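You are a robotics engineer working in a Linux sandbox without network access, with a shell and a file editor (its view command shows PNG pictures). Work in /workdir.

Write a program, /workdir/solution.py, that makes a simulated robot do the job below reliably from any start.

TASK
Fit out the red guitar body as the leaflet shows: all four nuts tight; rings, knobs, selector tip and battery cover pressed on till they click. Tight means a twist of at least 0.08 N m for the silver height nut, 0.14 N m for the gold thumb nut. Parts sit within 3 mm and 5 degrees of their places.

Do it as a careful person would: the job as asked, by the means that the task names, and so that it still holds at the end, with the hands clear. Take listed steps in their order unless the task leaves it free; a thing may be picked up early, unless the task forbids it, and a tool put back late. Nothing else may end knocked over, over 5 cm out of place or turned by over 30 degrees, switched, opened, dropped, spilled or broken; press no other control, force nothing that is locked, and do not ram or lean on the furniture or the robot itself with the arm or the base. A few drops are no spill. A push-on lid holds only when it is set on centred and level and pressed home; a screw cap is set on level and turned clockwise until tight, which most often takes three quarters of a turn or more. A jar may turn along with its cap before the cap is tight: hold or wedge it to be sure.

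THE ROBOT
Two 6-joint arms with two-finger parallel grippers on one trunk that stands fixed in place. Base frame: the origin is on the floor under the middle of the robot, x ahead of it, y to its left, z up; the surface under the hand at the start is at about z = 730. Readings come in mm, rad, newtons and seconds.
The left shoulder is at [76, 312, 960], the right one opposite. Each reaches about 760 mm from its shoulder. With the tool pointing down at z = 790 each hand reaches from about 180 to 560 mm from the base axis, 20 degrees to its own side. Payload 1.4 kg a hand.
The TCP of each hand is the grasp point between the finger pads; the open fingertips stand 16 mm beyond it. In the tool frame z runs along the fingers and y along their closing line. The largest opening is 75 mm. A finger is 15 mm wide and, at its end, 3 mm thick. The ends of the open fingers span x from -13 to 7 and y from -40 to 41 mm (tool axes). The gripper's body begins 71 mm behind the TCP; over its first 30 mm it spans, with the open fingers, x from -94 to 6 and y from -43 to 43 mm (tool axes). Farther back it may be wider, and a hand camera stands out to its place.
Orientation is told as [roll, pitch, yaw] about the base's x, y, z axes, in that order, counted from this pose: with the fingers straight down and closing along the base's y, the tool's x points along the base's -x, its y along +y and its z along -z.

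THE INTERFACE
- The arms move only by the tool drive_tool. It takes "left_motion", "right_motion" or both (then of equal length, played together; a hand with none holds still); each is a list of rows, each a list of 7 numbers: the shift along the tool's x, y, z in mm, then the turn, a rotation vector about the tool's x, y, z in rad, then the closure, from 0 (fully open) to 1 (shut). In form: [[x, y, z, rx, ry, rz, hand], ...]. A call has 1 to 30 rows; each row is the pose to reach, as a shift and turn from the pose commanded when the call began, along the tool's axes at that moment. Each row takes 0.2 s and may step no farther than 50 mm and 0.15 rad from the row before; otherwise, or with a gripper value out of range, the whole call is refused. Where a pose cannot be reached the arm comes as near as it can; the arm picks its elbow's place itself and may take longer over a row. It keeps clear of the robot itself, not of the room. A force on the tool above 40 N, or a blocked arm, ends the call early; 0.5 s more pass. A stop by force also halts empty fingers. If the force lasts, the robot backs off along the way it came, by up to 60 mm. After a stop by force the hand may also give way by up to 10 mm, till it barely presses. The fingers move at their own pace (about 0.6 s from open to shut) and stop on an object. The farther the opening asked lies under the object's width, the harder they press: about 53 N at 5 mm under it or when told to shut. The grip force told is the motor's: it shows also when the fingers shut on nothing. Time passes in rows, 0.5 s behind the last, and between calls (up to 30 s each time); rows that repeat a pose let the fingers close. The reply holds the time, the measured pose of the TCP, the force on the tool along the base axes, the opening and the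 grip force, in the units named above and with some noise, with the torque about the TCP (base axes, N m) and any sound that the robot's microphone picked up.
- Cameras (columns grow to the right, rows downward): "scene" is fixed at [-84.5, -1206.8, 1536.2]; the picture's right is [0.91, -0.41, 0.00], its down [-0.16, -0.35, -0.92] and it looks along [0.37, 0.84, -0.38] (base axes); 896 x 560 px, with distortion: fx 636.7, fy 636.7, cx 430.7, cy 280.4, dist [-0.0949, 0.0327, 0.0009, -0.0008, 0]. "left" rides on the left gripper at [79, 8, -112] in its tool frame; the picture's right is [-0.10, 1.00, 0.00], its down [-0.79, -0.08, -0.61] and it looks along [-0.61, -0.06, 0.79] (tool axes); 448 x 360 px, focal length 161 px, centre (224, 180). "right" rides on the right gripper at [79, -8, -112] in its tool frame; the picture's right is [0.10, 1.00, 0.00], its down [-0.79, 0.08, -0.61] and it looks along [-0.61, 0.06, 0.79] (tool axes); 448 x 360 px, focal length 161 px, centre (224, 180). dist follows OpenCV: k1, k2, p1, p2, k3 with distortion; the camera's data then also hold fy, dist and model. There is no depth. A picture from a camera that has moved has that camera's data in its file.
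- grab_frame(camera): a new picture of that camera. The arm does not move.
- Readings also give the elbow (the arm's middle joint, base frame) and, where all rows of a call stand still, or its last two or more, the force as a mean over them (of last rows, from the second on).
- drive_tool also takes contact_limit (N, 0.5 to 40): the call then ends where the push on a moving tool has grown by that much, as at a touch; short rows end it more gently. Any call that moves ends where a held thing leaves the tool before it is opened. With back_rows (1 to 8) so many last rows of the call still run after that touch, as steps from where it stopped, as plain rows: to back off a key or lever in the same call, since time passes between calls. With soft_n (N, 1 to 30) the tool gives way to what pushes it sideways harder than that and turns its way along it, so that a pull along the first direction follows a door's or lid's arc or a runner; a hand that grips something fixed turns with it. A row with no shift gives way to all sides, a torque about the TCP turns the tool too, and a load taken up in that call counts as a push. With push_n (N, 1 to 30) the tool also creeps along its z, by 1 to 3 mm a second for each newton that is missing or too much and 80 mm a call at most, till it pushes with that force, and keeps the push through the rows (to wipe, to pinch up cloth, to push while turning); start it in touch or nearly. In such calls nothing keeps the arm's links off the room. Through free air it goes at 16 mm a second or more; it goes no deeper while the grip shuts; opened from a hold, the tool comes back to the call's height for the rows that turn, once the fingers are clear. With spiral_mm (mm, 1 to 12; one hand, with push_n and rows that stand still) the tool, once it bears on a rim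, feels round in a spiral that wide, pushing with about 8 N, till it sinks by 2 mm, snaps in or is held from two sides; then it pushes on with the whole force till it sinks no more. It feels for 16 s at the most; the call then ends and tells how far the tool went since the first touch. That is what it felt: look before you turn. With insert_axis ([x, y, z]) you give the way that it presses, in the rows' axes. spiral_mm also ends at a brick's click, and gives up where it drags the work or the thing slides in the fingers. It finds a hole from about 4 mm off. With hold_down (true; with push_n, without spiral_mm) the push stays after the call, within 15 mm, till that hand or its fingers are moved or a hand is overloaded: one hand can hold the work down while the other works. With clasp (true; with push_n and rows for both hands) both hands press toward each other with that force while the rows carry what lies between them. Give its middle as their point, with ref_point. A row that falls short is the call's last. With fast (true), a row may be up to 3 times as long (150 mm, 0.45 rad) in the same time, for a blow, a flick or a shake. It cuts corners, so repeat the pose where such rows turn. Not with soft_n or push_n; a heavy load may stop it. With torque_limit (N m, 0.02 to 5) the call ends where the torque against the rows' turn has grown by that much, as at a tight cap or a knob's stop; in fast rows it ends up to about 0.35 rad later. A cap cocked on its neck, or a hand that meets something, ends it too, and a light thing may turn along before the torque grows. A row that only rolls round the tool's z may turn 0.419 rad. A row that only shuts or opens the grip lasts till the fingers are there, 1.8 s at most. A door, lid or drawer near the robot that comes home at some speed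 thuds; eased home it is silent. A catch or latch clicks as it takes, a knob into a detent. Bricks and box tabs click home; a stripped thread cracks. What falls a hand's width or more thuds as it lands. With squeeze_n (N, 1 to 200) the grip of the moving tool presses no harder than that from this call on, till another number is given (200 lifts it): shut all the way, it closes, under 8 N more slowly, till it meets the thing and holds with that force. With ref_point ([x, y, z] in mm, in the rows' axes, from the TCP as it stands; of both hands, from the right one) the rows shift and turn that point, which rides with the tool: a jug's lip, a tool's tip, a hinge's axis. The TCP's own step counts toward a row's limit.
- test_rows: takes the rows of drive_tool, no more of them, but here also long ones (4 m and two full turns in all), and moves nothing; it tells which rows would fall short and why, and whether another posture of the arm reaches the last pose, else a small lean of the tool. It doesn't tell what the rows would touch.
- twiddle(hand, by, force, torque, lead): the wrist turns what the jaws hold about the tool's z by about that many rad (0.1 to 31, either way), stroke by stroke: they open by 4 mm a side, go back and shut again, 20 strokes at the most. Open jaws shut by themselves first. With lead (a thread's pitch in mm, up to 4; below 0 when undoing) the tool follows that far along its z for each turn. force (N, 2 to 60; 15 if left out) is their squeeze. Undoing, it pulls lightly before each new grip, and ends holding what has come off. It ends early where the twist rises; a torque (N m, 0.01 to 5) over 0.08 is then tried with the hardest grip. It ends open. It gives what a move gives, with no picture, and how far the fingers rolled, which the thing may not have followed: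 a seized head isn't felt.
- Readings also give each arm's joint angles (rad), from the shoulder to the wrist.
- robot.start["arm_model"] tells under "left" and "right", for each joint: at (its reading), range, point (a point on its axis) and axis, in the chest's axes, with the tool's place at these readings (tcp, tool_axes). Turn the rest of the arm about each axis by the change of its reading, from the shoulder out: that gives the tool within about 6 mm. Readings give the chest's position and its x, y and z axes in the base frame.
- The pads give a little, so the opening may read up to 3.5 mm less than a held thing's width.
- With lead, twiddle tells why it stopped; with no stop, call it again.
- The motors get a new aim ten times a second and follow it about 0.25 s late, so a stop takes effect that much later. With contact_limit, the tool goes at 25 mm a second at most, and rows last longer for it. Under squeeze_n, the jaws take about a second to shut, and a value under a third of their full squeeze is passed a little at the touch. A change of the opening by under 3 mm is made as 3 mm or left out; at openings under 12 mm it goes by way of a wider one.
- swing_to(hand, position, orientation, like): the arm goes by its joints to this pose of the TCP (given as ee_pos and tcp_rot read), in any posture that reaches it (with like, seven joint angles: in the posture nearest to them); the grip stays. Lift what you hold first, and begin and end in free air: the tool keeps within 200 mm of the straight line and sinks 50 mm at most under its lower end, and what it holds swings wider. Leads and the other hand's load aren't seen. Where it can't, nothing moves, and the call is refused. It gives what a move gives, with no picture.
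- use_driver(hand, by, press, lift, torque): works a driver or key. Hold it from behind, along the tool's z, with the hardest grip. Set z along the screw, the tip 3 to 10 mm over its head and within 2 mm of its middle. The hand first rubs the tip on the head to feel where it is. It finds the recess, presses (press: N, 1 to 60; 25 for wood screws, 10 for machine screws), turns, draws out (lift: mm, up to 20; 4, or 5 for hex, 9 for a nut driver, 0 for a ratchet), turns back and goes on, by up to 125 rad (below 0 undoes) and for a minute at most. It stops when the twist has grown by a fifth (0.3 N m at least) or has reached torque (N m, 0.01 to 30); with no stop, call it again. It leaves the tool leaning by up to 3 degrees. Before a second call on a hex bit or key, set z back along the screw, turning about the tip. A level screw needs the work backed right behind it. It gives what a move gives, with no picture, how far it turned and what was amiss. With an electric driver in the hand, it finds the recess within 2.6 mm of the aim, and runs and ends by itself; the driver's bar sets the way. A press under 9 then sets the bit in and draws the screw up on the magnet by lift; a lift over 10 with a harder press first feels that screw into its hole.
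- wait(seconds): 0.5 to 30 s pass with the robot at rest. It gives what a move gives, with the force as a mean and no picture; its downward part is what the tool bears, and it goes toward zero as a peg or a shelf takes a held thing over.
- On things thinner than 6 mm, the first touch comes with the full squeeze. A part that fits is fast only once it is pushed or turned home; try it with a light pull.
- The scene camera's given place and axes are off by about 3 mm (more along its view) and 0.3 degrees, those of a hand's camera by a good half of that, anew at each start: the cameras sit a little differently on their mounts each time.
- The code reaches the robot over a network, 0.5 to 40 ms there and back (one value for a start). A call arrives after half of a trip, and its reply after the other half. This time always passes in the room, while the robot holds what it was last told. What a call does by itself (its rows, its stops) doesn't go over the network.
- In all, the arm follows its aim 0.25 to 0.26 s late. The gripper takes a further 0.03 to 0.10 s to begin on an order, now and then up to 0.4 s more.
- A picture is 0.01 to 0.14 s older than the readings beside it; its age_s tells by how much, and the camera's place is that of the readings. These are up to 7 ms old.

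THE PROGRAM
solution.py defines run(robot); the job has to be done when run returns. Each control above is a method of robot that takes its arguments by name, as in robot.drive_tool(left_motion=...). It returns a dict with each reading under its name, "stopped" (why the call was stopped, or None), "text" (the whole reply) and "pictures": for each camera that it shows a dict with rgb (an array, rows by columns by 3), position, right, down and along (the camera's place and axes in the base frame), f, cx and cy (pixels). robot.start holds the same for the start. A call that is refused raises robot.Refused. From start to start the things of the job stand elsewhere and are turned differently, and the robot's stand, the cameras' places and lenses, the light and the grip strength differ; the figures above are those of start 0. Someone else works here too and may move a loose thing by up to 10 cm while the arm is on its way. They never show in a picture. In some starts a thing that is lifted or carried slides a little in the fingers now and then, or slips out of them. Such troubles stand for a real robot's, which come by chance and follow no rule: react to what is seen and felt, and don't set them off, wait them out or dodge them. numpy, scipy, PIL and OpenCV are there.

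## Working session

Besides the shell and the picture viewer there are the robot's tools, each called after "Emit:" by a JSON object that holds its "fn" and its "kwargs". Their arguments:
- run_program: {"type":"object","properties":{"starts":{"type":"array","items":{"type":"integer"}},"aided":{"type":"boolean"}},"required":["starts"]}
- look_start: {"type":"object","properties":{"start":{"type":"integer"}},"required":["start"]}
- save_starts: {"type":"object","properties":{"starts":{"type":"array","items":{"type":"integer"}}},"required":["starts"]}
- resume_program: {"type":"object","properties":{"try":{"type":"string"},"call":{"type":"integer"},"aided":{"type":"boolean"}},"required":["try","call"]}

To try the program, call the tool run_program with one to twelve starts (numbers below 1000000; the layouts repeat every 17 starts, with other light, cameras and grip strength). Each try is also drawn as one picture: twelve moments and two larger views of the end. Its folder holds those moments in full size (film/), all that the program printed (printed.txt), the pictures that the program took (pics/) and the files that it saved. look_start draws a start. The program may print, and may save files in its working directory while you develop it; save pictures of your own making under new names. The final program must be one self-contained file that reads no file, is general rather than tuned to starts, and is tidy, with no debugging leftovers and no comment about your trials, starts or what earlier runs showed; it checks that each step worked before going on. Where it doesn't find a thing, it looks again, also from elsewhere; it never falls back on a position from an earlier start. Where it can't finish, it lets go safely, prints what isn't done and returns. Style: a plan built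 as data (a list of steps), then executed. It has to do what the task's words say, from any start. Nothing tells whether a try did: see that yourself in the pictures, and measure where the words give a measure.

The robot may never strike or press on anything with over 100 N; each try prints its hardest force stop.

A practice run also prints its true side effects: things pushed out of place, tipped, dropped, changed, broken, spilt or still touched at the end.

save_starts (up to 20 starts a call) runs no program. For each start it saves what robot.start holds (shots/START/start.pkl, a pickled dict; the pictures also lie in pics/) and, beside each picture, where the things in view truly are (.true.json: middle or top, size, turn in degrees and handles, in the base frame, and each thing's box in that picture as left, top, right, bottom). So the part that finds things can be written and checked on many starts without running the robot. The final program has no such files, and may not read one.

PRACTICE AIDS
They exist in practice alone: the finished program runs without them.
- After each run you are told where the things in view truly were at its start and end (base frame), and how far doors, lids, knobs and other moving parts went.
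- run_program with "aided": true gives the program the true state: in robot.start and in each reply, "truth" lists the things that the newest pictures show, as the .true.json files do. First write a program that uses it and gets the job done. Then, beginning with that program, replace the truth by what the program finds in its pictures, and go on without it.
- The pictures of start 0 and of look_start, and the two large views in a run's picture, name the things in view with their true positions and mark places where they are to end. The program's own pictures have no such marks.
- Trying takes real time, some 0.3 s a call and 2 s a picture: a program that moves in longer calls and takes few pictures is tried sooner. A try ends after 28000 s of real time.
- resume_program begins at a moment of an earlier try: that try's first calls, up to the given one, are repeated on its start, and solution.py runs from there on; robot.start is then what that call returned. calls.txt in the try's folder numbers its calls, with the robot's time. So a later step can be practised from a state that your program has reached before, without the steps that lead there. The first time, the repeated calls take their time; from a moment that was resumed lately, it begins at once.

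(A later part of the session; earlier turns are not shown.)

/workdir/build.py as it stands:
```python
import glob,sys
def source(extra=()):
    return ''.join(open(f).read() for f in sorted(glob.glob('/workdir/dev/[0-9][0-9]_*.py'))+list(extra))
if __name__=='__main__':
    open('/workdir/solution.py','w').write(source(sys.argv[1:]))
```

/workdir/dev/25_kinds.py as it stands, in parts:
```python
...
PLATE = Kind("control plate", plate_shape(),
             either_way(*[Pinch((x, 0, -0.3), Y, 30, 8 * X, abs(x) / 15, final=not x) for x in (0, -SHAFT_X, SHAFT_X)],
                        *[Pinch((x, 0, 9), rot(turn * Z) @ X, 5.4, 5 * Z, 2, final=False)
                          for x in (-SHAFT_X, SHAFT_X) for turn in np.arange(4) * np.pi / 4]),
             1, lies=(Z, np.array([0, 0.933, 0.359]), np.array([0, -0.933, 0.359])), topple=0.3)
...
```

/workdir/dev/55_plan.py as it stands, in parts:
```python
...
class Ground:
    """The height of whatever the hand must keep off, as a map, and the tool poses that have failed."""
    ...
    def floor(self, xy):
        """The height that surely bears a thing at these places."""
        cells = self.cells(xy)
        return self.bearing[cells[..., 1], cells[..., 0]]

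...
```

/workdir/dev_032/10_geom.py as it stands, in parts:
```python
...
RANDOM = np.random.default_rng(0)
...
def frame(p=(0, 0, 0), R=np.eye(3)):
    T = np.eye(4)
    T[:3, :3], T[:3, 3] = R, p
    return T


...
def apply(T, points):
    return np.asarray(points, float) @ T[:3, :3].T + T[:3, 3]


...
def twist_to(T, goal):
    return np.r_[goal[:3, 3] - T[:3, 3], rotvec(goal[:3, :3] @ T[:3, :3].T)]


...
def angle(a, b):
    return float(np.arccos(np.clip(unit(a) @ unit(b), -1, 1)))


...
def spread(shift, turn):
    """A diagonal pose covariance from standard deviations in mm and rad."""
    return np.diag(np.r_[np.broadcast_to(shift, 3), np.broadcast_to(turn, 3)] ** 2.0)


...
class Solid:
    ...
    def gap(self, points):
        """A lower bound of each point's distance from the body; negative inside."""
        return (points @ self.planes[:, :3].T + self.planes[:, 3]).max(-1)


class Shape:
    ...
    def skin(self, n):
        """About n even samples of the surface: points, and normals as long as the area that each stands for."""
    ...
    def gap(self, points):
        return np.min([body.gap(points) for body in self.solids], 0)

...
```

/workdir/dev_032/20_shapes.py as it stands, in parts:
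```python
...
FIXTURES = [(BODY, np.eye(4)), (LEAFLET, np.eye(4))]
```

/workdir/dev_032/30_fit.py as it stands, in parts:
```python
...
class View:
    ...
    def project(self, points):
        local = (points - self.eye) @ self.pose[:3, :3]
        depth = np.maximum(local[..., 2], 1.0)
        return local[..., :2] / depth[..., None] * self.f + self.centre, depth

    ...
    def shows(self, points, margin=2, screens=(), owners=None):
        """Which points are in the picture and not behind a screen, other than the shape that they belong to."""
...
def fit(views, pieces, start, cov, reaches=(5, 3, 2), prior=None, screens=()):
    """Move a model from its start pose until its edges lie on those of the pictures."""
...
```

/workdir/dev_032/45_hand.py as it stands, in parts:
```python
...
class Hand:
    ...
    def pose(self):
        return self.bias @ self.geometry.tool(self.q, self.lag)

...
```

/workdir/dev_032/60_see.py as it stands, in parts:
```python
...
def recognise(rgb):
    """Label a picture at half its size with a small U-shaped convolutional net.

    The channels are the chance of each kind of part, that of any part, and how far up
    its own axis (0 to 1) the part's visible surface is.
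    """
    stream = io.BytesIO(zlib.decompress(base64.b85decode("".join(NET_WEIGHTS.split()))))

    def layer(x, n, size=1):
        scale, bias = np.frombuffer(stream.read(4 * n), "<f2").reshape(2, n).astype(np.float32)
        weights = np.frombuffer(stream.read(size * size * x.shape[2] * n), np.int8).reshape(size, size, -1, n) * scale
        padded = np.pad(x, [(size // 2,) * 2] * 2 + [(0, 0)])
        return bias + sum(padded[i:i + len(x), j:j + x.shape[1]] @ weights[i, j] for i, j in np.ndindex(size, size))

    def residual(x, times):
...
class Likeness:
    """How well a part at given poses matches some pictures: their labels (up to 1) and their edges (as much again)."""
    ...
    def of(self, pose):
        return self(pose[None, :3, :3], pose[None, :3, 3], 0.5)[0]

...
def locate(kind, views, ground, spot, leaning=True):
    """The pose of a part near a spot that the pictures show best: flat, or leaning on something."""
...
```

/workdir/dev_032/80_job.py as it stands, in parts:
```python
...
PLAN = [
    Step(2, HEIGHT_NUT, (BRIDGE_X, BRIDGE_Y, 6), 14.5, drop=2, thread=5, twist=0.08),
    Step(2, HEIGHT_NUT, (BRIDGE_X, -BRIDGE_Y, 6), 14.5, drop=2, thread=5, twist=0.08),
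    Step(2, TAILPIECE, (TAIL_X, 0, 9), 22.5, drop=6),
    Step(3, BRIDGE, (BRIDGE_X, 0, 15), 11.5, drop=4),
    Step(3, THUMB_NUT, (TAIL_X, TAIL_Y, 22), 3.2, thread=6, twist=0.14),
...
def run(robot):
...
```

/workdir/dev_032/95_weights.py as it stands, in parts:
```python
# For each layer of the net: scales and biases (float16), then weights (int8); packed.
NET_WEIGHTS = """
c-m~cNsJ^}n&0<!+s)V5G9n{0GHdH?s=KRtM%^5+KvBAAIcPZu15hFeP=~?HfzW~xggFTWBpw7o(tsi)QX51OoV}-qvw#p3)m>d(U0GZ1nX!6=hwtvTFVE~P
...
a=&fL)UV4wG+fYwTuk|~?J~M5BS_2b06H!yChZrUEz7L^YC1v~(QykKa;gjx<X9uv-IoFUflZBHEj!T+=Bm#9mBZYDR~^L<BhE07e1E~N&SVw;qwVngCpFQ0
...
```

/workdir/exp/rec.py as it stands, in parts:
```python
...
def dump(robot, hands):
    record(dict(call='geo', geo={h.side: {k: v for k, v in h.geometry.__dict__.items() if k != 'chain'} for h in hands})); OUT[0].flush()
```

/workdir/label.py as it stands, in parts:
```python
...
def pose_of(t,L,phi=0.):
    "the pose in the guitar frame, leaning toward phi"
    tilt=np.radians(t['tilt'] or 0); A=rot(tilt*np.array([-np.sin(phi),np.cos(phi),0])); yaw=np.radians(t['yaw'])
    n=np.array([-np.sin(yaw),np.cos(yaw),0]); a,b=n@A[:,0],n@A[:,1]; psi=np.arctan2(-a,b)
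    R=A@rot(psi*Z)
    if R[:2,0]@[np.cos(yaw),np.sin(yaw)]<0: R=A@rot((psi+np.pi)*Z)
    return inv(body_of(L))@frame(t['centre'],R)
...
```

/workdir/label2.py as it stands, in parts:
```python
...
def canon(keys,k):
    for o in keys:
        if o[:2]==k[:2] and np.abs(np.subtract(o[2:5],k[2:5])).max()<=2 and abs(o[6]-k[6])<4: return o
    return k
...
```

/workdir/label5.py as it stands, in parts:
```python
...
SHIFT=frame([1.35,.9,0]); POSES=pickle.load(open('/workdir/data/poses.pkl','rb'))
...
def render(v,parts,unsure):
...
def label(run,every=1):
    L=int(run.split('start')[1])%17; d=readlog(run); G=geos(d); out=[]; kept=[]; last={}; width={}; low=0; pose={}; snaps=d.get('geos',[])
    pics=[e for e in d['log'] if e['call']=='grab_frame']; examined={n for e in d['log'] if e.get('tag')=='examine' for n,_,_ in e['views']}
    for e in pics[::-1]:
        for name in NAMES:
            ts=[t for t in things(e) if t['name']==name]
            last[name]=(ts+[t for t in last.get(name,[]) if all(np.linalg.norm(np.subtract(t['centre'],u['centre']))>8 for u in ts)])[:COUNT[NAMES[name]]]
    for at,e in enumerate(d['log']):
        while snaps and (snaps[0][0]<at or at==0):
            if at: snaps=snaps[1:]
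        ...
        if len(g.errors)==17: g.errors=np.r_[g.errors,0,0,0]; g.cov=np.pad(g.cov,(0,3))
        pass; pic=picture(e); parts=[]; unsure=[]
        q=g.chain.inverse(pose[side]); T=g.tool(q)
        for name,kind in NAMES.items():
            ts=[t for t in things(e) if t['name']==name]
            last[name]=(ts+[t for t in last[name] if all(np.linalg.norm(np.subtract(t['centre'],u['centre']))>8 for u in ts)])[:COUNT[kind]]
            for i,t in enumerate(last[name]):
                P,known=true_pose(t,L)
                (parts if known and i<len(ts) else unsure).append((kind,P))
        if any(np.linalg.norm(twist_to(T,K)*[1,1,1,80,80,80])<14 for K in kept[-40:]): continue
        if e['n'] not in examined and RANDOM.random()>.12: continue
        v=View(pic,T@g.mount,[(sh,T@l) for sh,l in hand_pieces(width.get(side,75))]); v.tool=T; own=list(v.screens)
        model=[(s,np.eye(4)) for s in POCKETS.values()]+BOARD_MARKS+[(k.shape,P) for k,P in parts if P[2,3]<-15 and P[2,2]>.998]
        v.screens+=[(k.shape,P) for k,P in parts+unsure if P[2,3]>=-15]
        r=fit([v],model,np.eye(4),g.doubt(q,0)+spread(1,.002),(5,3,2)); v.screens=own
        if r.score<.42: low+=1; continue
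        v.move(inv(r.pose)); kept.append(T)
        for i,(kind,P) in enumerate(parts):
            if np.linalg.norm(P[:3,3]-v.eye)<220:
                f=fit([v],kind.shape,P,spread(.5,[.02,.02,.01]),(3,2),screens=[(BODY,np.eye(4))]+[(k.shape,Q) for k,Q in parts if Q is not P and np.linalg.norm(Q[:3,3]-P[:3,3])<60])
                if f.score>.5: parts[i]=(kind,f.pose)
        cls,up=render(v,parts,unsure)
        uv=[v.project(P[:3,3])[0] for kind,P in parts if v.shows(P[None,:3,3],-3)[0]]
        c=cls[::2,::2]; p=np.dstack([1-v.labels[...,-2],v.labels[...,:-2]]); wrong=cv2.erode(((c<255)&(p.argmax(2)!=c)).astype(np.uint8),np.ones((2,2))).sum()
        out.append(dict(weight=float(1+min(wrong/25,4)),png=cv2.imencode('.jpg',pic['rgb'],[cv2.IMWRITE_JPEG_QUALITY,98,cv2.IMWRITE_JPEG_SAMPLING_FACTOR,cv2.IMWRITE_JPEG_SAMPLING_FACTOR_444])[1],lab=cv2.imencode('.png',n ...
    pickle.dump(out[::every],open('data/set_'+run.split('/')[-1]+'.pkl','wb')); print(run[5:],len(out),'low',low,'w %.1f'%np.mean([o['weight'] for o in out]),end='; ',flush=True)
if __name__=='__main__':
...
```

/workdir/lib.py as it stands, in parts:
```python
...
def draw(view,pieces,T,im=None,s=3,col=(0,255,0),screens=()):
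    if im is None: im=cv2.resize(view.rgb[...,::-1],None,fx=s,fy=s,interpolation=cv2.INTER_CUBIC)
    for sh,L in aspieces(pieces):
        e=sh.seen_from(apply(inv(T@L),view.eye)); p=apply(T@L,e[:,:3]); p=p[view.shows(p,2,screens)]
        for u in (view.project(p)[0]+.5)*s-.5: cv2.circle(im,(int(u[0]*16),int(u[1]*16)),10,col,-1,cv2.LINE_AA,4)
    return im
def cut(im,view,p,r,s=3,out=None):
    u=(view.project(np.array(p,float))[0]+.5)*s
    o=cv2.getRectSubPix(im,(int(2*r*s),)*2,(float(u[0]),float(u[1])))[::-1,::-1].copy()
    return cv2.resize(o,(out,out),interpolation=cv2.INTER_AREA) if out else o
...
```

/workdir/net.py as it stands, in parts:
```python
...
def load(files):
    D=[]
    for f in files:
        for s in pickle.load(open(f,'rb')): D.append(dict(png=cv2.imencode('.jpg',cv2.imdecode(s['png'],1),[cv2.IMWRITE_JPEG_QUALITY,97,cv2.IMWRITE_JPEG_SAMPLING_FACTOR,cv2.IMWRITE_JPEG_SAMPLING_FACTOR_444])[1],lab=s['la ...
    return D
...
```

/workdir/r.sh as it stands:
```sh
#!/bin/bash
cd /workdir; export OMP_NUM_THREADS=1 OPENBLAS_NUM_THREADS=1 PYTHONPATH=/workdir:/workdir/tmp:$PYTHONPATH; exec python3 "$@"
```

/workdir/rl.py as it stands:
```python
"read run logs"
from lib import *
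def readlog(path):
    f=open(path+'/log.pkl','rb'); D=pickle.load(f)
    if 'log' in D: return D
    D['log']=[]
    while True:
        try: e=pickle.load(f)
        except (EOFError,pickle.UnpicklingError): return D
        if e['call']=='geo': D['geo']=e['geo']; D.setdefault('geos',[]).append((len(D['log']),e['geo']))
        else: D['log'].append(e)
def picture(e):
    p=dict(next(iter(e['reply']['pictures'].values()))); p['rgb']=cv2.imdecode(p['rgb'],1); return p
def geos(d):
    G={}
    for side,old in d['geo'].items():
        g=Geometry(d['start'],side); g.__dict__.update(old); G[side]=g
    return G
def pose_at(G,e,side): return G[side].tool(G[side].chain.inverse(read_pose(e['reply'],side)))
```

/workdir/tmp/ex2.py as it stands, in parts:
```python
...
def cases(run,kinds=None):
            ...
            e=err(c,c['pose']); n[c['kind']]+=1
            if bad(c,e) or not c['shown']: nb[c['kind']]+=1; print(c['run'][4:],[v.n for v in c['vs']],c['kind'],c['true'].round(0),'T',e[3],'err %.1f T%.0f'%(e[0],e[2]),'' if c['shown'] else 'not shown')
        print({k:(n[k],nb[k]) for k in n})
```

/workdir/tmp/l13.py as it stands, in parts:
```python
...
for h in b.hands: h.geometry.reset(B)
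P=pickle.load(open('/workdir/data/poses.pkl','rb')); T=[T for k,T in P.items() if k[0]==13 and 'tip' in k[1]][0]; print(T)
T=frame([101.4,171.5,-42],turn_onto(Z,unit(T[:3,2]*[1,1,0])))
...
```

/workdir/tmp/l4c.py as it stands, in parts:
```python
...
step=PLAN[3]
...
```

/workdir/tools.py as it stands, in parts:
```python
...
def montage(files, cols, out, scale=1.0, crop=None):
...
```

```bash
cd /workdir && cat label3.py | head -50; cat label2.py | head -60; free -m
```

```text
"per-pixel labels -> data/set_RUN.pkl"
from label2 import *
ORDER=[TAILPIECE,HEIGHT_NUT,BRIDGE,THUMB_NUT,SILVER_PICKUP,BLACK_PICKUP,RING,BATTERY,SELECTOR,PLATE,COVER,TIP,KNOB]
COUNT={k:2 if k in (HEIGHT_NUT,THUMB_NUT,RING,KNOB) else 1 for k in ORDER}
SLAB=Shape().prism(BOARD,-48,-36,weight=0)
def cast(v,shape,T,box=None):
    "depth and local point of the first hit for the pixels of a box"
    uv,d=v.project(apply(T,shape.corners()))
    if box is None:
        if d.max()<15: return None
        lo=np.clip(np.floor(uv.min(0)),0,v.size).astype(int); hi=np.clip(np.ceil(uv.max(0))+1,0,v.size).astype(int)
        if (hi<=lo).any() or d.min()<2: return None
        box=(slice(lo[1],hi[1]),slice(lo[0],hi[0]))
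    yy,xx=np.mgrid[box]; B=inv(T); r=v.rays(np.stack([xx,yy],-1))@B[:3,:3].T; e=apply(B,v.eye); best=np.full(xx.shape,np.inf)
    for s in shape.solids:
        a=s.planes[:,:3]@e+s.planes[:,3]; b=r@s.planes[:,:3].T; t=-a/np.where(abs(b)<1e-9,1e-9,b)
        en=np.where(b<0,t,0).max(-1); le=np.where(b>=0,t,1e9).min(-1); best=np.where((le>en)&(en>5),np.minimum(best,en),best)
    return box,best,e+r*np.where(np.isfinite(best),best,0)[...,None]
def render(v,parts,unsure):
    cls=np.zeros(v.size[::-1],np.uint8); up=cls.copy(); depth=np.full(cls.shape,np.inf)
    for kind,T in parts:
        c=cast(v,kind.shape,T)
        if c is None: continue
        box,d,p=c
        for sh,S in [*v.screens[:2],(BODY,np.eye(4)),(SLAB,np.eye(4))]:
            d=np.where(cast(v,sh,S,box)[1]<d-(0 if sh in FINGERS.values() else 4),np.inf,d)
        m=d<depth[box]; depth[box][m]=d[m]; cls[box][m]=ORDER.index(kind)+1
        cls[box][m&(cast(v,*v.screens[2],box)[1]<d)]=255
        z=abs(p[...,2])/kind.top if kind.two_sided else (p[...,2]-kind.bottom)/(kind.top-kind.bottom)
        up[box][m]=(np.clip(z,0,1)*255)[m]
    for kind,T in unsure:
        uv,d=v.project(apply(T,kind.corners))
        if d.min()>15:
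            m=cv2.dilate(cv2.fillConvexPoly(np.zeros_like(cls),cv2.convexHull(uv.astype(np.int32)),1),np.ones((7,7),np.uint8))>0; cls[m&(cls==0)]=255
    return cls,up
if __name__=='__main__':
    poses=pickle.load(open('data/poses.pkl','rb'))
    for k in poses:
        if k[0]==7 and 'knob' in k[1] and k[6]>80: poses[k]=poses[k]@frame(R=rot(np.pi*X))
    for f in sys.argv[1:]:
        d=pickle.load(open(f,'rb')); L=d['L']; out=[]; mine=[k for k in poses if k[0]==L]
        ever={canon(poses,key(L,t)) for s in d['shots'] for t in s['things']}
        for s in d['shots']:
            if s['score']<.42: continue
            v=view_of(s); now={canon(poses,key(L,t)) for t in s['things']}; parts=[]; unsure=[]
            for name,kind in NAMES.items():
                a=[k for k in now if k[1]==name]; b=[k for k in mine if k[1]==name]; c=[k for k in ever if k[1]==name]
                sure=a if len(a)>=COUNT[kind] else b if len(b)<=COUNT[kind] else a
                parts+=[(kind,poses[k]) for k in sure]
                if len(sure)<COUNT[kind]: unsure+=[(kind,poses[k]) for k in b if k not in sure]
"full poses of all parts in the labelled pictures -> data/poses.pkl"
from label import *
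def load_all(): return {f:pickle.load(open(f,'rb')) for f in sorted(glob.glob('/workdir/data/0*.pkl'))}
def view_of(s):
    p=dict(s['pic']); p['rgb']=cv2.imdecode(p['rgb'],1)
    v=View(p,s['camera'],[(sh,s['tool']@l) for sh,l in hand_pieces(s['width'])]); v.tool=s['tool']; return v
def key(L,t): return (L,t['name'],*np.round(t['centre']).astype(int).tolist(),int(t['yaw']),int(t['tilt'] or 0))
def canon(keys,k):
    for o in keys:
        if o[:2]==k[:2] and np.abs(np.subtract(o[2:5],k[2:5])).max()<=2 and abs(o[6]-k[6])<4: return o
    return k
if __name__=='__main__':
    groups={}
    for f,d in load_all().items():
        for s in d['shots']:
            for t in s['things']:
                k=canon(groups,key(d['L'],t)); groups.setdefault(k,(t,[]))[1].append(s)
    poses={}; ims=[]
    for k,(t,ss) in sorted(groups.items()):
        L=k[0]; kind=NAMES[k[1]]; P=pose_of(t,L)
        if k[6]>=3 and k[6]<178:
            ss=sorted([s for s in ss if s['score']>.45],key=lambda s:np.linalg.norm(s['camera'][:3,3]-P[:3,3]))[:14]; vs=[view_of(s) for s in ss]; vs=[v for v in vs if v.shows(P[None,:3,3],15)[0]][:5]
            if not vs: poses[k]=None; continue
            rs=[fit(vs,kind.shape,pose_of(t,L,phi),spread(.7,.08),(3,2)) for phi in np.arange(24)*np.pi/12]
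            r=max(rs,key=lambda r:r.score); P=r.pose
            other=max([o.score for o in rs if o.pose[:2,2]@P[:2,2]<0],default=0)
            if k[6]>20:
              for v in vs[:2]:
                im=draw(v,kind.shape,P,s=4); u=(v.project(P[:3,3]+P[:3,2]*kind.top)[0]+.5)*4; cv2.circle(im,tuple(u.astype(int).tolist()),4,(255,0,255),-1)
                c=cut(im,v,P[:3,3],(max(kind.radius,kind.top)+8)*161/v.project(P[:3,3])[1],4,150); cv2.putText(c,'%d T%d %.2f/%.2f'%(L,k[6],r.score,other),(2,12),0,.42,(0,255,255),1); ims.append(c)
        poses[k]=P
    pickle.dump(poses,open('data/poses.pkl','wb')); montage(ims,10,'tmp/a.png'); print(len(poses),len(ims),[k for k,v in poses.items() if v is None])
               total        used        free      shared  buff/cache   available
Mem:            3984        1134        1947          13        1182        2850
Swap:              0           0           0
```

```bash
cd /workdir && grep -n "def pose_of" -A8 label.py && python3 - <<'E'
s=open('label5.py').read()
s=s.replace("(parts if known and i<len(ts) else unsure).append((kind,P))","(parts if known and i<len(ts) else unsure).append((kind,P))\n                if not known and i<len(ts): open_.append((kind,P,t))")
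s=s.replace("parts=[]; unsure=[]\n        q=","parts=[]; unsure=[]; open_=[]\n        q=")
i=s.index("        cls,up=render(v,parts,unsure)\n"); j=s.index("    pickle.dump(out[::every]")
body=s[i:j]
new='''        todo.append((v,parts,unsure,open_,pic,e,side,width.get(side,75)))
    groups={}
    for v,_,_,open_,*_ in todo:
        for kind,P,t in open_:
            if v.shows(P[None,:3,3],15,FIXTURES)[0]: groups.setdefault(canon(groups,key(L,t)),(kind,t,[]))[2].append(v)
    solved={}
    for k,(kind,t,vs) in groups.items():
        p=(SHIFT@pose_of(t,L))[:3,3]; vs=[v for v in sorted(vs,key=lambda v:np.linalg.norm(v.eye-p))[:5] if np.linalg.norm(v.eye-p)<300]
        if len(vs)<2 or kind.plain: continue
        rs=[fit(vs,kind.shape,SHIFT@pose_of(t,L,phi),spread(.7,.08),(3,2)) for phi in np.arange(24)*np.pi/12]
        r=max(rs,key=lambda r:r.score); other=max([o.score for o in rs if o.pose[:2,2]@r.pose[:2,2]<0],default=0)
        print('\\n  ',k,len(vs),'%.2f/%.2f'%(r.score,other),end='')
        if r.score>.42 and r.score>other+.05: solved[k]=r.pose
    for v,parts,unsure,open_,pic,e,side,w in todo:
        for kind,P,t in open_:
            k=canon(solved,key(L,t))
            if k in solved: unsure=[u for u in unsure if u[1] is not P]; parts.append((kind,solved[k]))
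'''+body.replace("width=width.get(side,75)","width=w")
s=s[:i]+new+s[j:]
s=s.replace("out=[]; kept=[];","out=[]; kept=[]; todo=[];")
open('label6.py','w').write(s)
E
time ./r.sh label6.py runs/032_start156 2>&1 | cut -c1-200 | tail -20
```

```text
7:def pose_of(t,L,phi=0.):
8-    "the pose in the guitar frame, leaning toward phi"
9-    tilt=np.radians(t['tilt'] or 0); A=rot(tilt*np.array([-np.sin(phi),np.cos(phi),0])); yaw=np.radians(t['yaw'])
10-    n=np.array([-np.sin(yaw),np.cos(yaw),0]); a,b=n@A[:,0],n@A[:,1]; psi=np.arctan2(-a,b)
11-    R=A@rot(psi*Z)
12-    if R[:2,0]@[np.cos(yaw),np.sin(yaw)]<0: R=A@rot((psi+np.pi)*Z)
13-    return inv(body_of(L))@frame(t['centre'],R)
14-def things(e): return [t for t in e['reply'].get('truth') or [] if t['name'] in NAMES]
15-def cameras(run):

   (3, 'orange selector tip', 398, -229, 748, -180, 90) 3 0.82/0.67032_start156 98 low 0 w 4.2; 
real	0m18.503s
user	0m17.485s
sys	0m0.682s
```

```bash
cd /workdir && ./r.sh tmp/pv.py 032_start156 'control plate' -231 -125 -21 70 12; sed -n '/^control plate/,/^battery cover/p' runs/032_start156/say.txt | cut -c1-170 | head -40
```

```text
control plate t 2666 call 1191 real 1846 cpu 149
  seen [0.56] [0.47] [278.  168.  -27.2] T25 err [-4.3  4.1 -3.2] trueT 39
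    plan 15.5 take 3.7 onward 3.2 stops 83
  seen [0.5, 0.04] [0.44, 0.42] [278.4 168.6 -26.4] T17 err [-3.9  4.7 -2.4] trueT 39
  seen [-0.12] [0.24] [287.6 180.8 -31.5] T0 err [ 5.2 16.9 -7.5] trueT 39
  seen [0.43] [0.39] [279.7 169.  -25.3] T13 err [-2.6  5.1 -1.3] trueT 39
    plan 14.2 take 2.5 onward 3.2 stops 83
  seen [0.36, 0.09] [0.35, 0.31] [281.7 169.  -26.3] T20 err [-0.7  5.1 -2.3] trueT 39
  seen [0.16] [0.3] [289.7 180.9 -31.5] T0 err [ 7.4 17.  -7.5] trueT 39
    plan 13.4 take 2.4 onward 3.2 stops 83
  right tilt 45 final False opening 48 miss [-0.2  1.2  1.6]
  width 27.6 of 30.0
    load 0.37 found 41/18 value -0.30 gain 0.07 moved 2.1 err [ 7.  15.6 -9.3] trueT 38
  put at [-240. -102.  -36.] tilt 45 slant 0 lift 0.0 miss [ 1.6 -1.  -1.4]
  searching for the control plate
  seen [-0.65] [0.19] [265.1 212.5 -33. ] T90 err [495.7 337.6 -12. ] trueT 68
  seen [-0.59] [0.33] [266.7 193.6 -33.2] T91 err [497.3 318.7 -12.2] trueT 68
  seen [-0.53] [0.24] [-89.9 103.4  11.5] T98 err [140.8 228.5  32.5] trueT 68
  seen [-0.71] [0.24] [262.4 194.4 -33. ] T90 err [493.1 319.5 -12. ] trueT 68
  TROUBLE no way was found to take the control plate | 
  seen [-0.72] [0.15] [275.3 224.3 -33. ] T90 err [505.9 349.4 -12. ] trueT 68
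  searching for the control plate
  seen [-0.53] [0.35] [264.6 193.3 -31.7] T88 err [495.3 318.4 -10.7] trueT 68
  seen [-0.61] [0.33] [266.8 193.4 -32.6] T93 err [497.4 318.5 -11.6] trueT 68
  seen [-0.74] [0.22] [267.5 198.7 -33. ] T90 err [498.1 323.8 -12. ] trueT 68
  seen [-0.52] [0.34] [267.4 188.6 -31. ] T83 err [498.  313.7 -10. ] trueT 68
  searching for the control plate
  searching for the control plate
  seen [-0.61] [0.12] [247.5 143.7 -21. ] T90 err [478.1 268.8  -0. ] trueT 68
  seen [-0.64] [0.29] [264.4 195.6 -33. ] T90 err [495.  320.7 -12. ] trueT 68
  TROUBLE no way was found to take the control plate | 
  searching for the control plate
  seen [-0.09] [0.35] [-96.9 148.8 -36.2] T84 err [133.8 273.9 -15.2] trueT 68
  seen [-1.22] [0.13] [-65.6 116.6  16.5] T0 err [165.1 241.7  37.5] trueT 68
  searching for the control plate
  searching for the control plate
  searching for the control plate
  seen [-0.53] [0.32] [269.3 192.4 -29.7] T97 err [500.  317.5  -8.7] trueT 68
  seen [-0.57] [0.33] [265.1 194.1 -32.7] T89 err [495.7 319.2 -11.7] trueT 68
  TROUBLE no way was found to take the control plate | 
```

View /workdir/tmp/a.png

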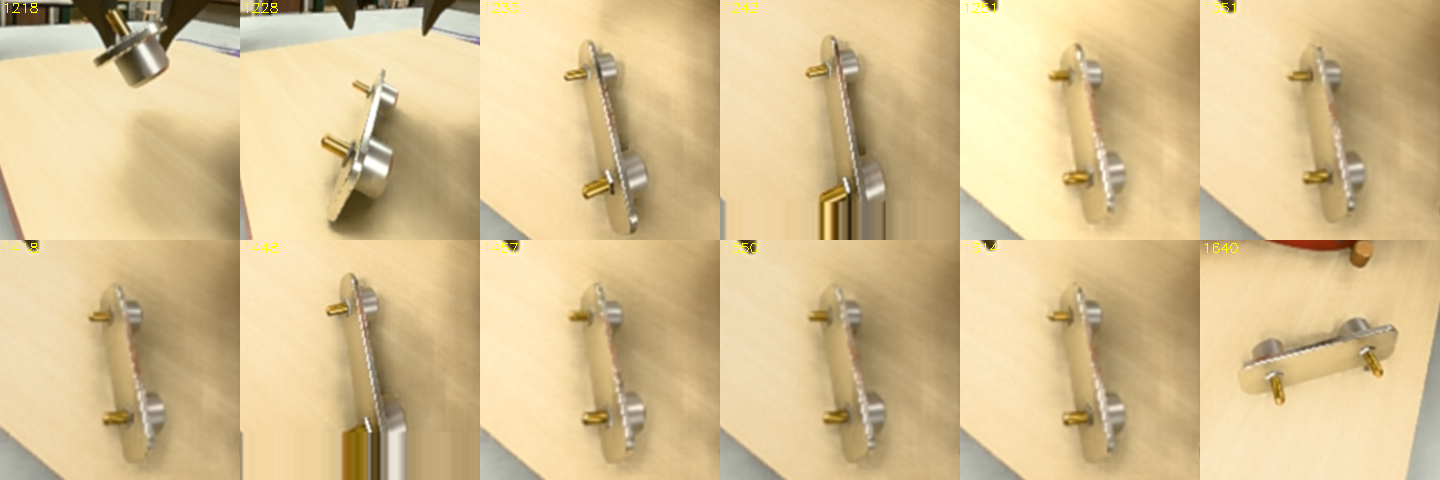

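```bash
cd /workdir && python3 - <<'E'
s=open('label6.py').read()
s=s.replace("if e['n'] not in examined and RANDOM.random()>.12: continue","""cam=T@g.mount; odd=any(np.linalg.norm(P[:3,3]-cam[:3,3])<300 and angle(P[:3,3]-cam[:3,3],cam[:3,2])<.85 and np.linalg.norm(P[:3,3]-T[:3,3])>60 for _,P,_ in open_)
        if e['n'] not in examined and RANDOM.random()>(.8 if odd else .12): continue""")
open('label6.py','w').write(s)
E
time ./r.sh label6.py runs/032_start* 2>&1 | cut -c1-200 | tail -60; tail -2 tmp/net5.txt
```

```text
032_start153 54 low 0 w 3.1; 
   (3, 'silver control plate', 391, 224, 757, 43, 68) 5 0.57/0.27
   (3, 'orange selector tip', 398, -229, 748, -180, 90) 4 0.80/0.63032_start156 101 low 0 w 4.2; 
   (4, 'orange selector tip', 418, -251, 748, 168, 89) 5 0.69/0.56
   (4, 'black control knob', 428, -338, 752, -180, 90) 2 0.89/0.82032_start157 144 low 1 w 4.3; 
   (5, 'orange selector tip', 379, -230, 748, 2, 89) 2 0.83/0.69032_start158 62 low 0 w 3.9; 032_start159 63 low 0 w 3.9; 
   (7, 'silver guitar pickup', 452, 339, 761, -30, 90) 3 0.65/0.61032_start160 84 low 0 w 4.2; 
   (8, 'orange selector tip', 565, -283, 748, 161, 89) 5 0.68/0.55032_start161 69 low 0 w 4.0; 032_start162 66 low 0 w 3.9; 032_start164 67 low 0 w 3.7; 
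   (12, 'orange selector tip', 385, -231, 748, -14, 89) 5 0.75/0.67032_start165 64 low 1 w 3.8; 
   (13, 'orange selector tip', 650, -56, 736, -70, 89) 5 0.74/0.72
   (13, 'orange selector tip', 642, -52, 736, -74, 89) 2 0.69/0.61
   (13, 'orange selector tip', 643, -63, 736, -73, 90) 3 0.79/0.71
   (13, 'orange selector tip', 647, -74, 736, 107, 90) 5 0.75/0.74
   (13, 'orange selector tip', 656, -109, 736, 102, 88) 5 0.63/0.62032_start166 81 low 0 w 3.6; 
   (4, 'cream pickup ring', 630, 381, 744, 61, 15) 5 0.78/0.45
   (4, 'orange selector tip', 418, -251, 748, 168, 89) 5 0.72/0.63
   (4, 'black control knob', 436, -339, 752, 177, 88) 3 0.84/0.60032_start174 119 low 0 w 4.2; 
50000 5658s loss 0.1876 up 0.124 
55000 6087s loss 0.1785 up 0.121 
real	2m37.427s
user	2m34.438s
sys	0m1.109s
```

```bash
cd /workdir && cat > final.py <<'E'
"final.py [OUT]: the tidy program, without the logging lines; lists unused names"
import build,re,ast,sys,collections
src=''.join(l for l in build.source().splitlines(True) if not re.match(r'\s*(say|note)\(',l))
head=open('/workdir/dev/head.txt').read()
src=head+src
open(sys.argv[1] if len(sys.argv)>1 else '/workdir/tmp/final_solution.py','w').write(src)
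tree=ast.parse(src)
for f in ast.walk(tree):
    if isinstance(f,ast.FunctionDef):
        st={n.id for n in ast.walk(f) if isinstance(n,ast.Name) and isinstance(n.ctx,ast.Store)}|{a.arg for a in f.args.args}
        ld={n.id for n in ast.walk(f) if isinstance(n,ast.Name) and isinstance(n.ctx,ast.Load)}
        for n in st-ld-{'_','self'}: print('unused',f.name,n)
code=src[:src.index('NET_WEIGHTS = ')]
names=[n.name for n in ast.walk(tree) if isinstance(n,(ast.FunctionDef,ast.ClassDef))]+[t.id for n in tree.body if isinstance(n,ast.Assign) for t in ast.walk(n) if isinstance(t,ast.Name) and isinstance(t.ctx,ast.Store)]
names+=[n.attr for n in ast.walk(tree) if isinstance(n,ast.Attribute) and isinstance(n.ctx,ast.Store)]
for n in set(names):
    if len(re.findall(r'\b'+n+r'\b',code))<2 and not n.startswith('__') and n not in('run','NET_WEIGHTS'): print('once',n)
L=code.splitlines(); print(len(L),'lines; long',sum(len(l)>120 for l in L),'max',max(map(len,L)), 'bytes',len(src))
exec(compile(src,'final','exec'),{'__name__':'x'}) if False else None
E
cat > dev/head.txt <<'E'
"""Fit out the red guitar body as the leaflet shows.

PLAN lists the leaflet's parts in their order; run() carries it out step by step. Everything is found in the
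pictures of the hand cameras: a small net names the parts, and models of their edges give their poses. The same
fits teach each arm where it truly is. A part is taken (and set down between holds if it lies awkwardly), felt
into its place, screwed tight or pressed till it clicks, and checked before the next one is begun.
"""

E
python3 final.py
```

```text
unused gold r
unused slide miss
2490 lines; long 33 max 140 bytes 228118
```

```bash
cd /workdir && while pgrep -f "net.py data/net5" >/dev/null; do sleep 5; done; tail -1 tmp/net5.txt; cp dev/95_weights.py data/w_old.py; python3 - <<'E'
import pickle
a=pickle.load(open('data/net5.pkl','rb')); b=pickle.load(open('data/net34.pkl','rb'))
pickle.dump([(x+y)/2 for x,y in zip(a,b)],open('data/net345.pkl','wb'))
E
python3 pack.py data/net5.pkl; cp dev/95_weights.py data/w5.py; cmp data/w_old.py data/w34.py; (./r.sh tmp/e5.py data/w5.py 032 > tmp/e5_5.txt 2>&1 &  ./r.sh tmp/e5.py data/w34.py 032 > tmp/e5_34.txt 2>&1; wait)
```

```text
60000 6513s loss 0.1874 up 0.128 
99230
Still running in the background as job /tmp/bash_jobs.1000/358ee74750b4 (pid 15998).
```

```bash
cd /workdir; for n in 34 5; do echo == $n; grep -v "^[0-9]* .*bridge T 0" tmp/e5_$n.txt | cut -c1-130 | tail -42; done
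```

```text
== 34
156 [1195] control plate T 39 err 6.5 T23 [0.49] [0.4] 
156 [1195, 1198] control plate T 39 err 9.8 T13 [ 0.46 -0.03] [0.4  0.37] not shown
157 [2670] knob T 89 err 2.3 T129 [0.26] [0.61] 
159 [340, 343] height nut T 0 err 1.5 T0 [1.14 0.08] [0.69 0.43] not shown
159 [1037] silver pickup T 24 err 4.7 T23 [1.1] [0.58] 
160 [1330] control plate T 13 err 3.6 T17 [1.6] [0.74] 
160 [1536, 1539] knob T 88 err 0.9 T90 [ 0.18 -0.19] [0.55 0.39] not shown
162 [402] tailpiece T 0 err 1.2 T3 [1.18] [0.83] 
165 [831] silver pickup T 0 err 4.2 T16 [1.11] [0.72] 
166 [1147] selector tip T 90 err 5.1 T35 [0.44] [0.79] 
166 [1151, 1154] selector tip T 90 err 1.5 T90 [ 0.62 -0.08] [0.76 0.33] not shown
166 [1312] selector tip T 90 err 4.3 T0 [0.41] [0.84] 
166 [1361] selector tip T 88 err 4.5 T0 [0.52] [0.82] 
174 [2083] knob T 89 err 1.8 T180 [0.3] [0.62] 
height nut 52 0 1 [0.66 1.1 ]
tailpiece 27 1 0 [0.83 1.01]
bridge 22 1 2 [0.89 0.79]
thumb nut 58 0 0 [0.58 0.82]
silver pickup 34 2 0 [1.07 0.78]
black pickup 38 0 0 [0.83 1.39]
ring 66 0 0 [0.89 1.29]
battery 46 0 0 [1.02 1.06]
selector 24 0 0 [0.43 0.99]
control plate 41 3 1 [1.43 1.02]
battery cover 49 0 0 [0.75 1.34]
selector tip 58 3 1 [1.04 0.62]
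knob 60 2 1 [1.06 1.08]
== 5
156 [1195, 1198] control plate T 39 err 3.8 T22 [ 0.17 -0.05] [0.31 0.33] not shown
157 [2670] knob T 89 err 1.8 T180 [0.42] [0.64] 
158 [1605] selector tip T 0 err 1.6 T166 [0.48] [0.65] 
159 [1037] silver pickup T 24 err 3.7 T23 [1.02] [0.57] 
160 [1330, 1334] control plate T 13 err 2.4 T17 [1.48 0.96] [0.79 0.68] 
165 [831] silver pickup T 0 err 4.2 T16 [1.05] [0.72] 
166 [1151, 1154] selector tip T 90 err 1.2 T90 [ 0.62 -0.07] [0.77 0.32] not shown
166 [1244] selector tip T 89 err 4.8 T0 [0.75] [0.77] 
166 [1312] selector tip T 90 err 4.6 T0 [0.53] [0.84] 
166 [1361] selector tip T 88 err 4.4 T0 [0.49] [0.81] 
height nut 52 0 0 [0.68 1.1 ]
tailpiece 27 0 0 [0.79 1.01]
bridge 22 1 2 [0.88 0.75]
thumb nut 58 0 0 [0.59 0.8 ]
silver pickup 34 2 0 [1.02 0.78]
black pickup 38 0 0 [0.86 1.43]
ring 66 0 0 [0.9  1.26]
battery 46 0 0 [0.97 1.06]
selector 24 0 0 [0.4  1.02]
control plate 41 2 1 [1.35 1.01]
battery cover 49 0 0 [0.74 1.43]
selector tip 58 4 1 [1.08 0.62]
knob 60 1 0 [1.04 1.12]
```

```bash
cd /workdir && (LR=1.2e-3 nohup python3 net.py data/net6.pkl 40000 data/net5.pkl > tmp/net6.txt 2>&1 &) ; cat > tmp/t2.py <<'E'
from ex2 import *
import lib
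POSES=pickle.load(open('/workdir/data/poses.pkl','rb'))
P=[frame([1.35,.9,0])@T for k,T in POSES.items() if k[0]==3 and 'plate' in k[1]][0]; print(P)
ims=[]
for run in ('030','031','032'):
  for c in cases(run,['control plate']):
    if c['true'] is None or np.linalg.norm(c['spot']-P[:3,3])>30 or (c['t'].get('tilt') or 0)<30: continue
    vs=c['vs']; g=Ground(c['others']); pose=locate(PLATE,vs,g,c['spot']); Lk=Likeness(PLATE,vs,P[:3,3])
    f=fit(vs,PLATE.shape,P,spread(1,.03),(3,2)); 
    print(c['run'],[v.n for v in vs],'true like %.2f edges %.2f'%(Lk.of(f.pose),f.score),twist_to(P,f.pose),'| found like %.2f edges %.2f'%(Lk.of(pose),fit(vs,PLATE.shape,pose,spread(.5,.01),(2,)).score),'err %.1f T%.0f'%(np.linalg.norm(pose[:3,3]-P[:3,3]),np.degrees(angle(pose[:3,2],Z))))
    v=vs[-1]
    if len(ims)<12:
        im=cv2.resize(v.rgb[...,::-1],None,fx=4,fy=4,interpolation=cv2.INTER_CUBIC); r=62*v.f/v.project(P[:3,3])[1]
        ims.append(cut(im,v,P[:3,3],r,4,360)); im=draw(v,PLATE.shape,f.pose,im,4); im=draw(v,PLATE.shape,pose,im,4,(0,0,255)); ims.append(cut(im,v,P[:3,3],r,4,360))
pts=apply(P,np.vstack([PLATE.corners,PLATE.skin[::3]])); gap=pts[:,2]-Ground([]).floor(pts[:,:2]); i=np.argsort(gap)[:6]; print(pts[i],gap[i])
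montage(ims,4,'tmp/a.png')
E
./r.sh tmp/t2.py | cut -c1-200
```

```text
[[  0.42  -0.77  -0.49 281.87]
 [  0.89   0.23   0.4  164.44]
 [ -0.19  -0.6    0.78 -23.4 ]
 [  0.     0.     0.     1.  ]]
030_start122 [3213] true like 0.47 edges 0.55 [-2.66  0.27  0.52 -0.03 -0.03  0.01] | found like 0.48 edges 0.56 err 3.1 T41
030_start122 [3213, 3215] true like 0.28 edges 0.50 [-2.87  1.73 -2.11 -0.    0.01 -0.01] | found like 0.29 edges 0.51 err 5.0 T38
031_start139 [1300] true like 0.53 edges 0.64 [-0.28  0.33  0.13 -0.02 -0.    0.  ] | found like 0.53 edges 0.64 err 0.5 T40
031_start139 [1300, 1303] true like 0.31 edges 0.63 [-0.89 -0.01 -0.54 -0.02  0.02 -0.  ] | found like 0.34 edges 0.65 err 2.3 T39
031_start139 [1314] true like 0.55 edges 0.62 [-0.26  0.15 -0.37 -0.01  0.01  0.01] | found like 0.57 edges 0.63 err 1.8 T38
031_start139 [1314, 1317] true like 0.35 edges 0.65 [-0.34  0.3  -0.74 -0.02  0.    0.  ] | found like 0.21 edges 0.48 err 5.6 T28
031_start139 [1317] true like 0.27 edges 0.73 [-0.17  0.18 -0.95 -0.03 -0.   -0.  ] | found like 0.04 edges 0.34 err 22.2 T0
031_start139 [1320] true like 0.51 edges 0.64 [-0.17  0.42 -0.01 -0.03 -0.    0.01] | found like 0.23 edges 0.39 err 5.3 T12
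031_start139 [1326] true like 0.50 edges 0.61 [-0.6   0.18 -0.17 -0.02  0.01  0.  ] | found like 0.51 edges 0.64 err 1.7 T39
031_start139 [1326, 1328] true like 0.45 edges 0.63 [-0.56  0.61 -0.93 -0.01  0.02  0.  ] | found like 0.45 edges 0.65 err 2.3 T39
032_start156 [1195] true like 0.56 edges 0.57 [ 0.16 -0.22 -0.35 -0.01  0.03 -0.  ] | found like 0.50 edges 0.52 err 5.2 T25
032_start156 [1195, 1198] true like 0.38 edges 0.55 [-0.23  0.41 -1.28 -0.02  0.02 -0.01] | found like 0.17 edges 0.39 err 8.0 T18
032_start156 [1198] true like 0.31 edges 0.68 [-0.85  0.69 -0.43 -0.01 -0.01 -0.  ] | found like -0.07 edges 0.29 err 19.0 T0
032_start156 [1201] true like 0.48 edges 0.57 [-1.03  0.51 -0.13 -0.03 -0.01  0.01] | found like 0.52 edges 0.56 err 4.6 T39
032_start156 [1201, 1204] true like 0.35 edges 0.55 [-0.77 -0.29  0.32 -0.02  0.01  0.  ] | found like 0.16 edges 0.34 err 4.9 T22
032_start156 [1204] true like 0.32 edges 0.64 [-0.06  0.56 -0.64 -0.01  0.02  0.  ] | found like 0.06 edges 0.28 err 20.2 T0
032_start156 [2068] true like -1.40 edges 0.17 [-0.87 -0.95 -0.49  0.   -0.   -0.03] | found like -0.83 edges 0.20 err 54.3 T69
032_start156 [2071] true like -1.19 edges 0.17 [ 1.23  0.38  0.26 -0.02  0.02  0.01] | found like -0.69 edges 0.16 err 36.9 T69
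032_start156 [2074] true like -1.35 edges 0.17 [-1.24 -0.69 -0.93 -0.    0.01 -0.01] | found like -0.51 edges 0.16 err 58.4 T69
032_start156 [2077] true like -1.29 edges 0.22 [-0.79 -0.57 -0.53  0.01 -0.   -0.03] | found like -0.78 edges 0.12 err 47.5 T69
032_start156 [2134] true like -1.36 edges 0.16 [ 0.1   0.18 -0.05 -0.02  0.05 -0.01] | found like -0.76 edges 0.14 err 35.4 T69
032_start156 [2137] true like -1.39 edges 0.17 [-1.   -0.17  0.01 -0.03 -0.    0.01] | found like -0.77 edges 0.19 err 21.4 T69
032_start156 [2140] true like -1.29 edges 0.20 [ 0.18  0.11  0.06 -0.02  0.02 -0.03] | found like -0.70 edges 0.31 err 34.3 T85
032_start156 [2148] true like -1.30 edges 0.13 [ 0.02  0.08  0.47  0.    0.   -0.04] | found like -0.70 edges 0.14 err 36.4 T69
032_start156 [2206] true like -1.35 edges 0.19 [-0.58 -0.03 -0.03 -0.03  0.02 -0.01] | found like -0.59 edges 0.30 err 32.4 T83
032_start156 [2209] true like -1.28 edges 0.21 [-0.05  0.16  0.16 -0.04  0.01 -0.  ] | found like -0.85 edges 0.18 err 26.1 T69
032_start156 [2217] true like -1.52 edges 0.15 [-0.22 -0.54 -0.37  0.02  0.03 -0.03] | found like -0.84 edges 0.16 err 40.0 T69
032_start156 [2220] true like -1.27 edges 0.22 [ 0.2  -0.3  -0.27 -0.02 -0.01 -0.01] | found like -0.75 edges 0.16 err 43.3 T69
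[[273.02 137.01 -36.22]
 [274.52 138.64 -36.1 ]
 [271.33 138.29 -36.  ]
 [271.88 135.13 -35.97]
 [273.1  140.2  -35.86]
 [269.99 136.07 -35.71]] [-0.22 -0.1   0.    0.03  0.14  0.29]
```

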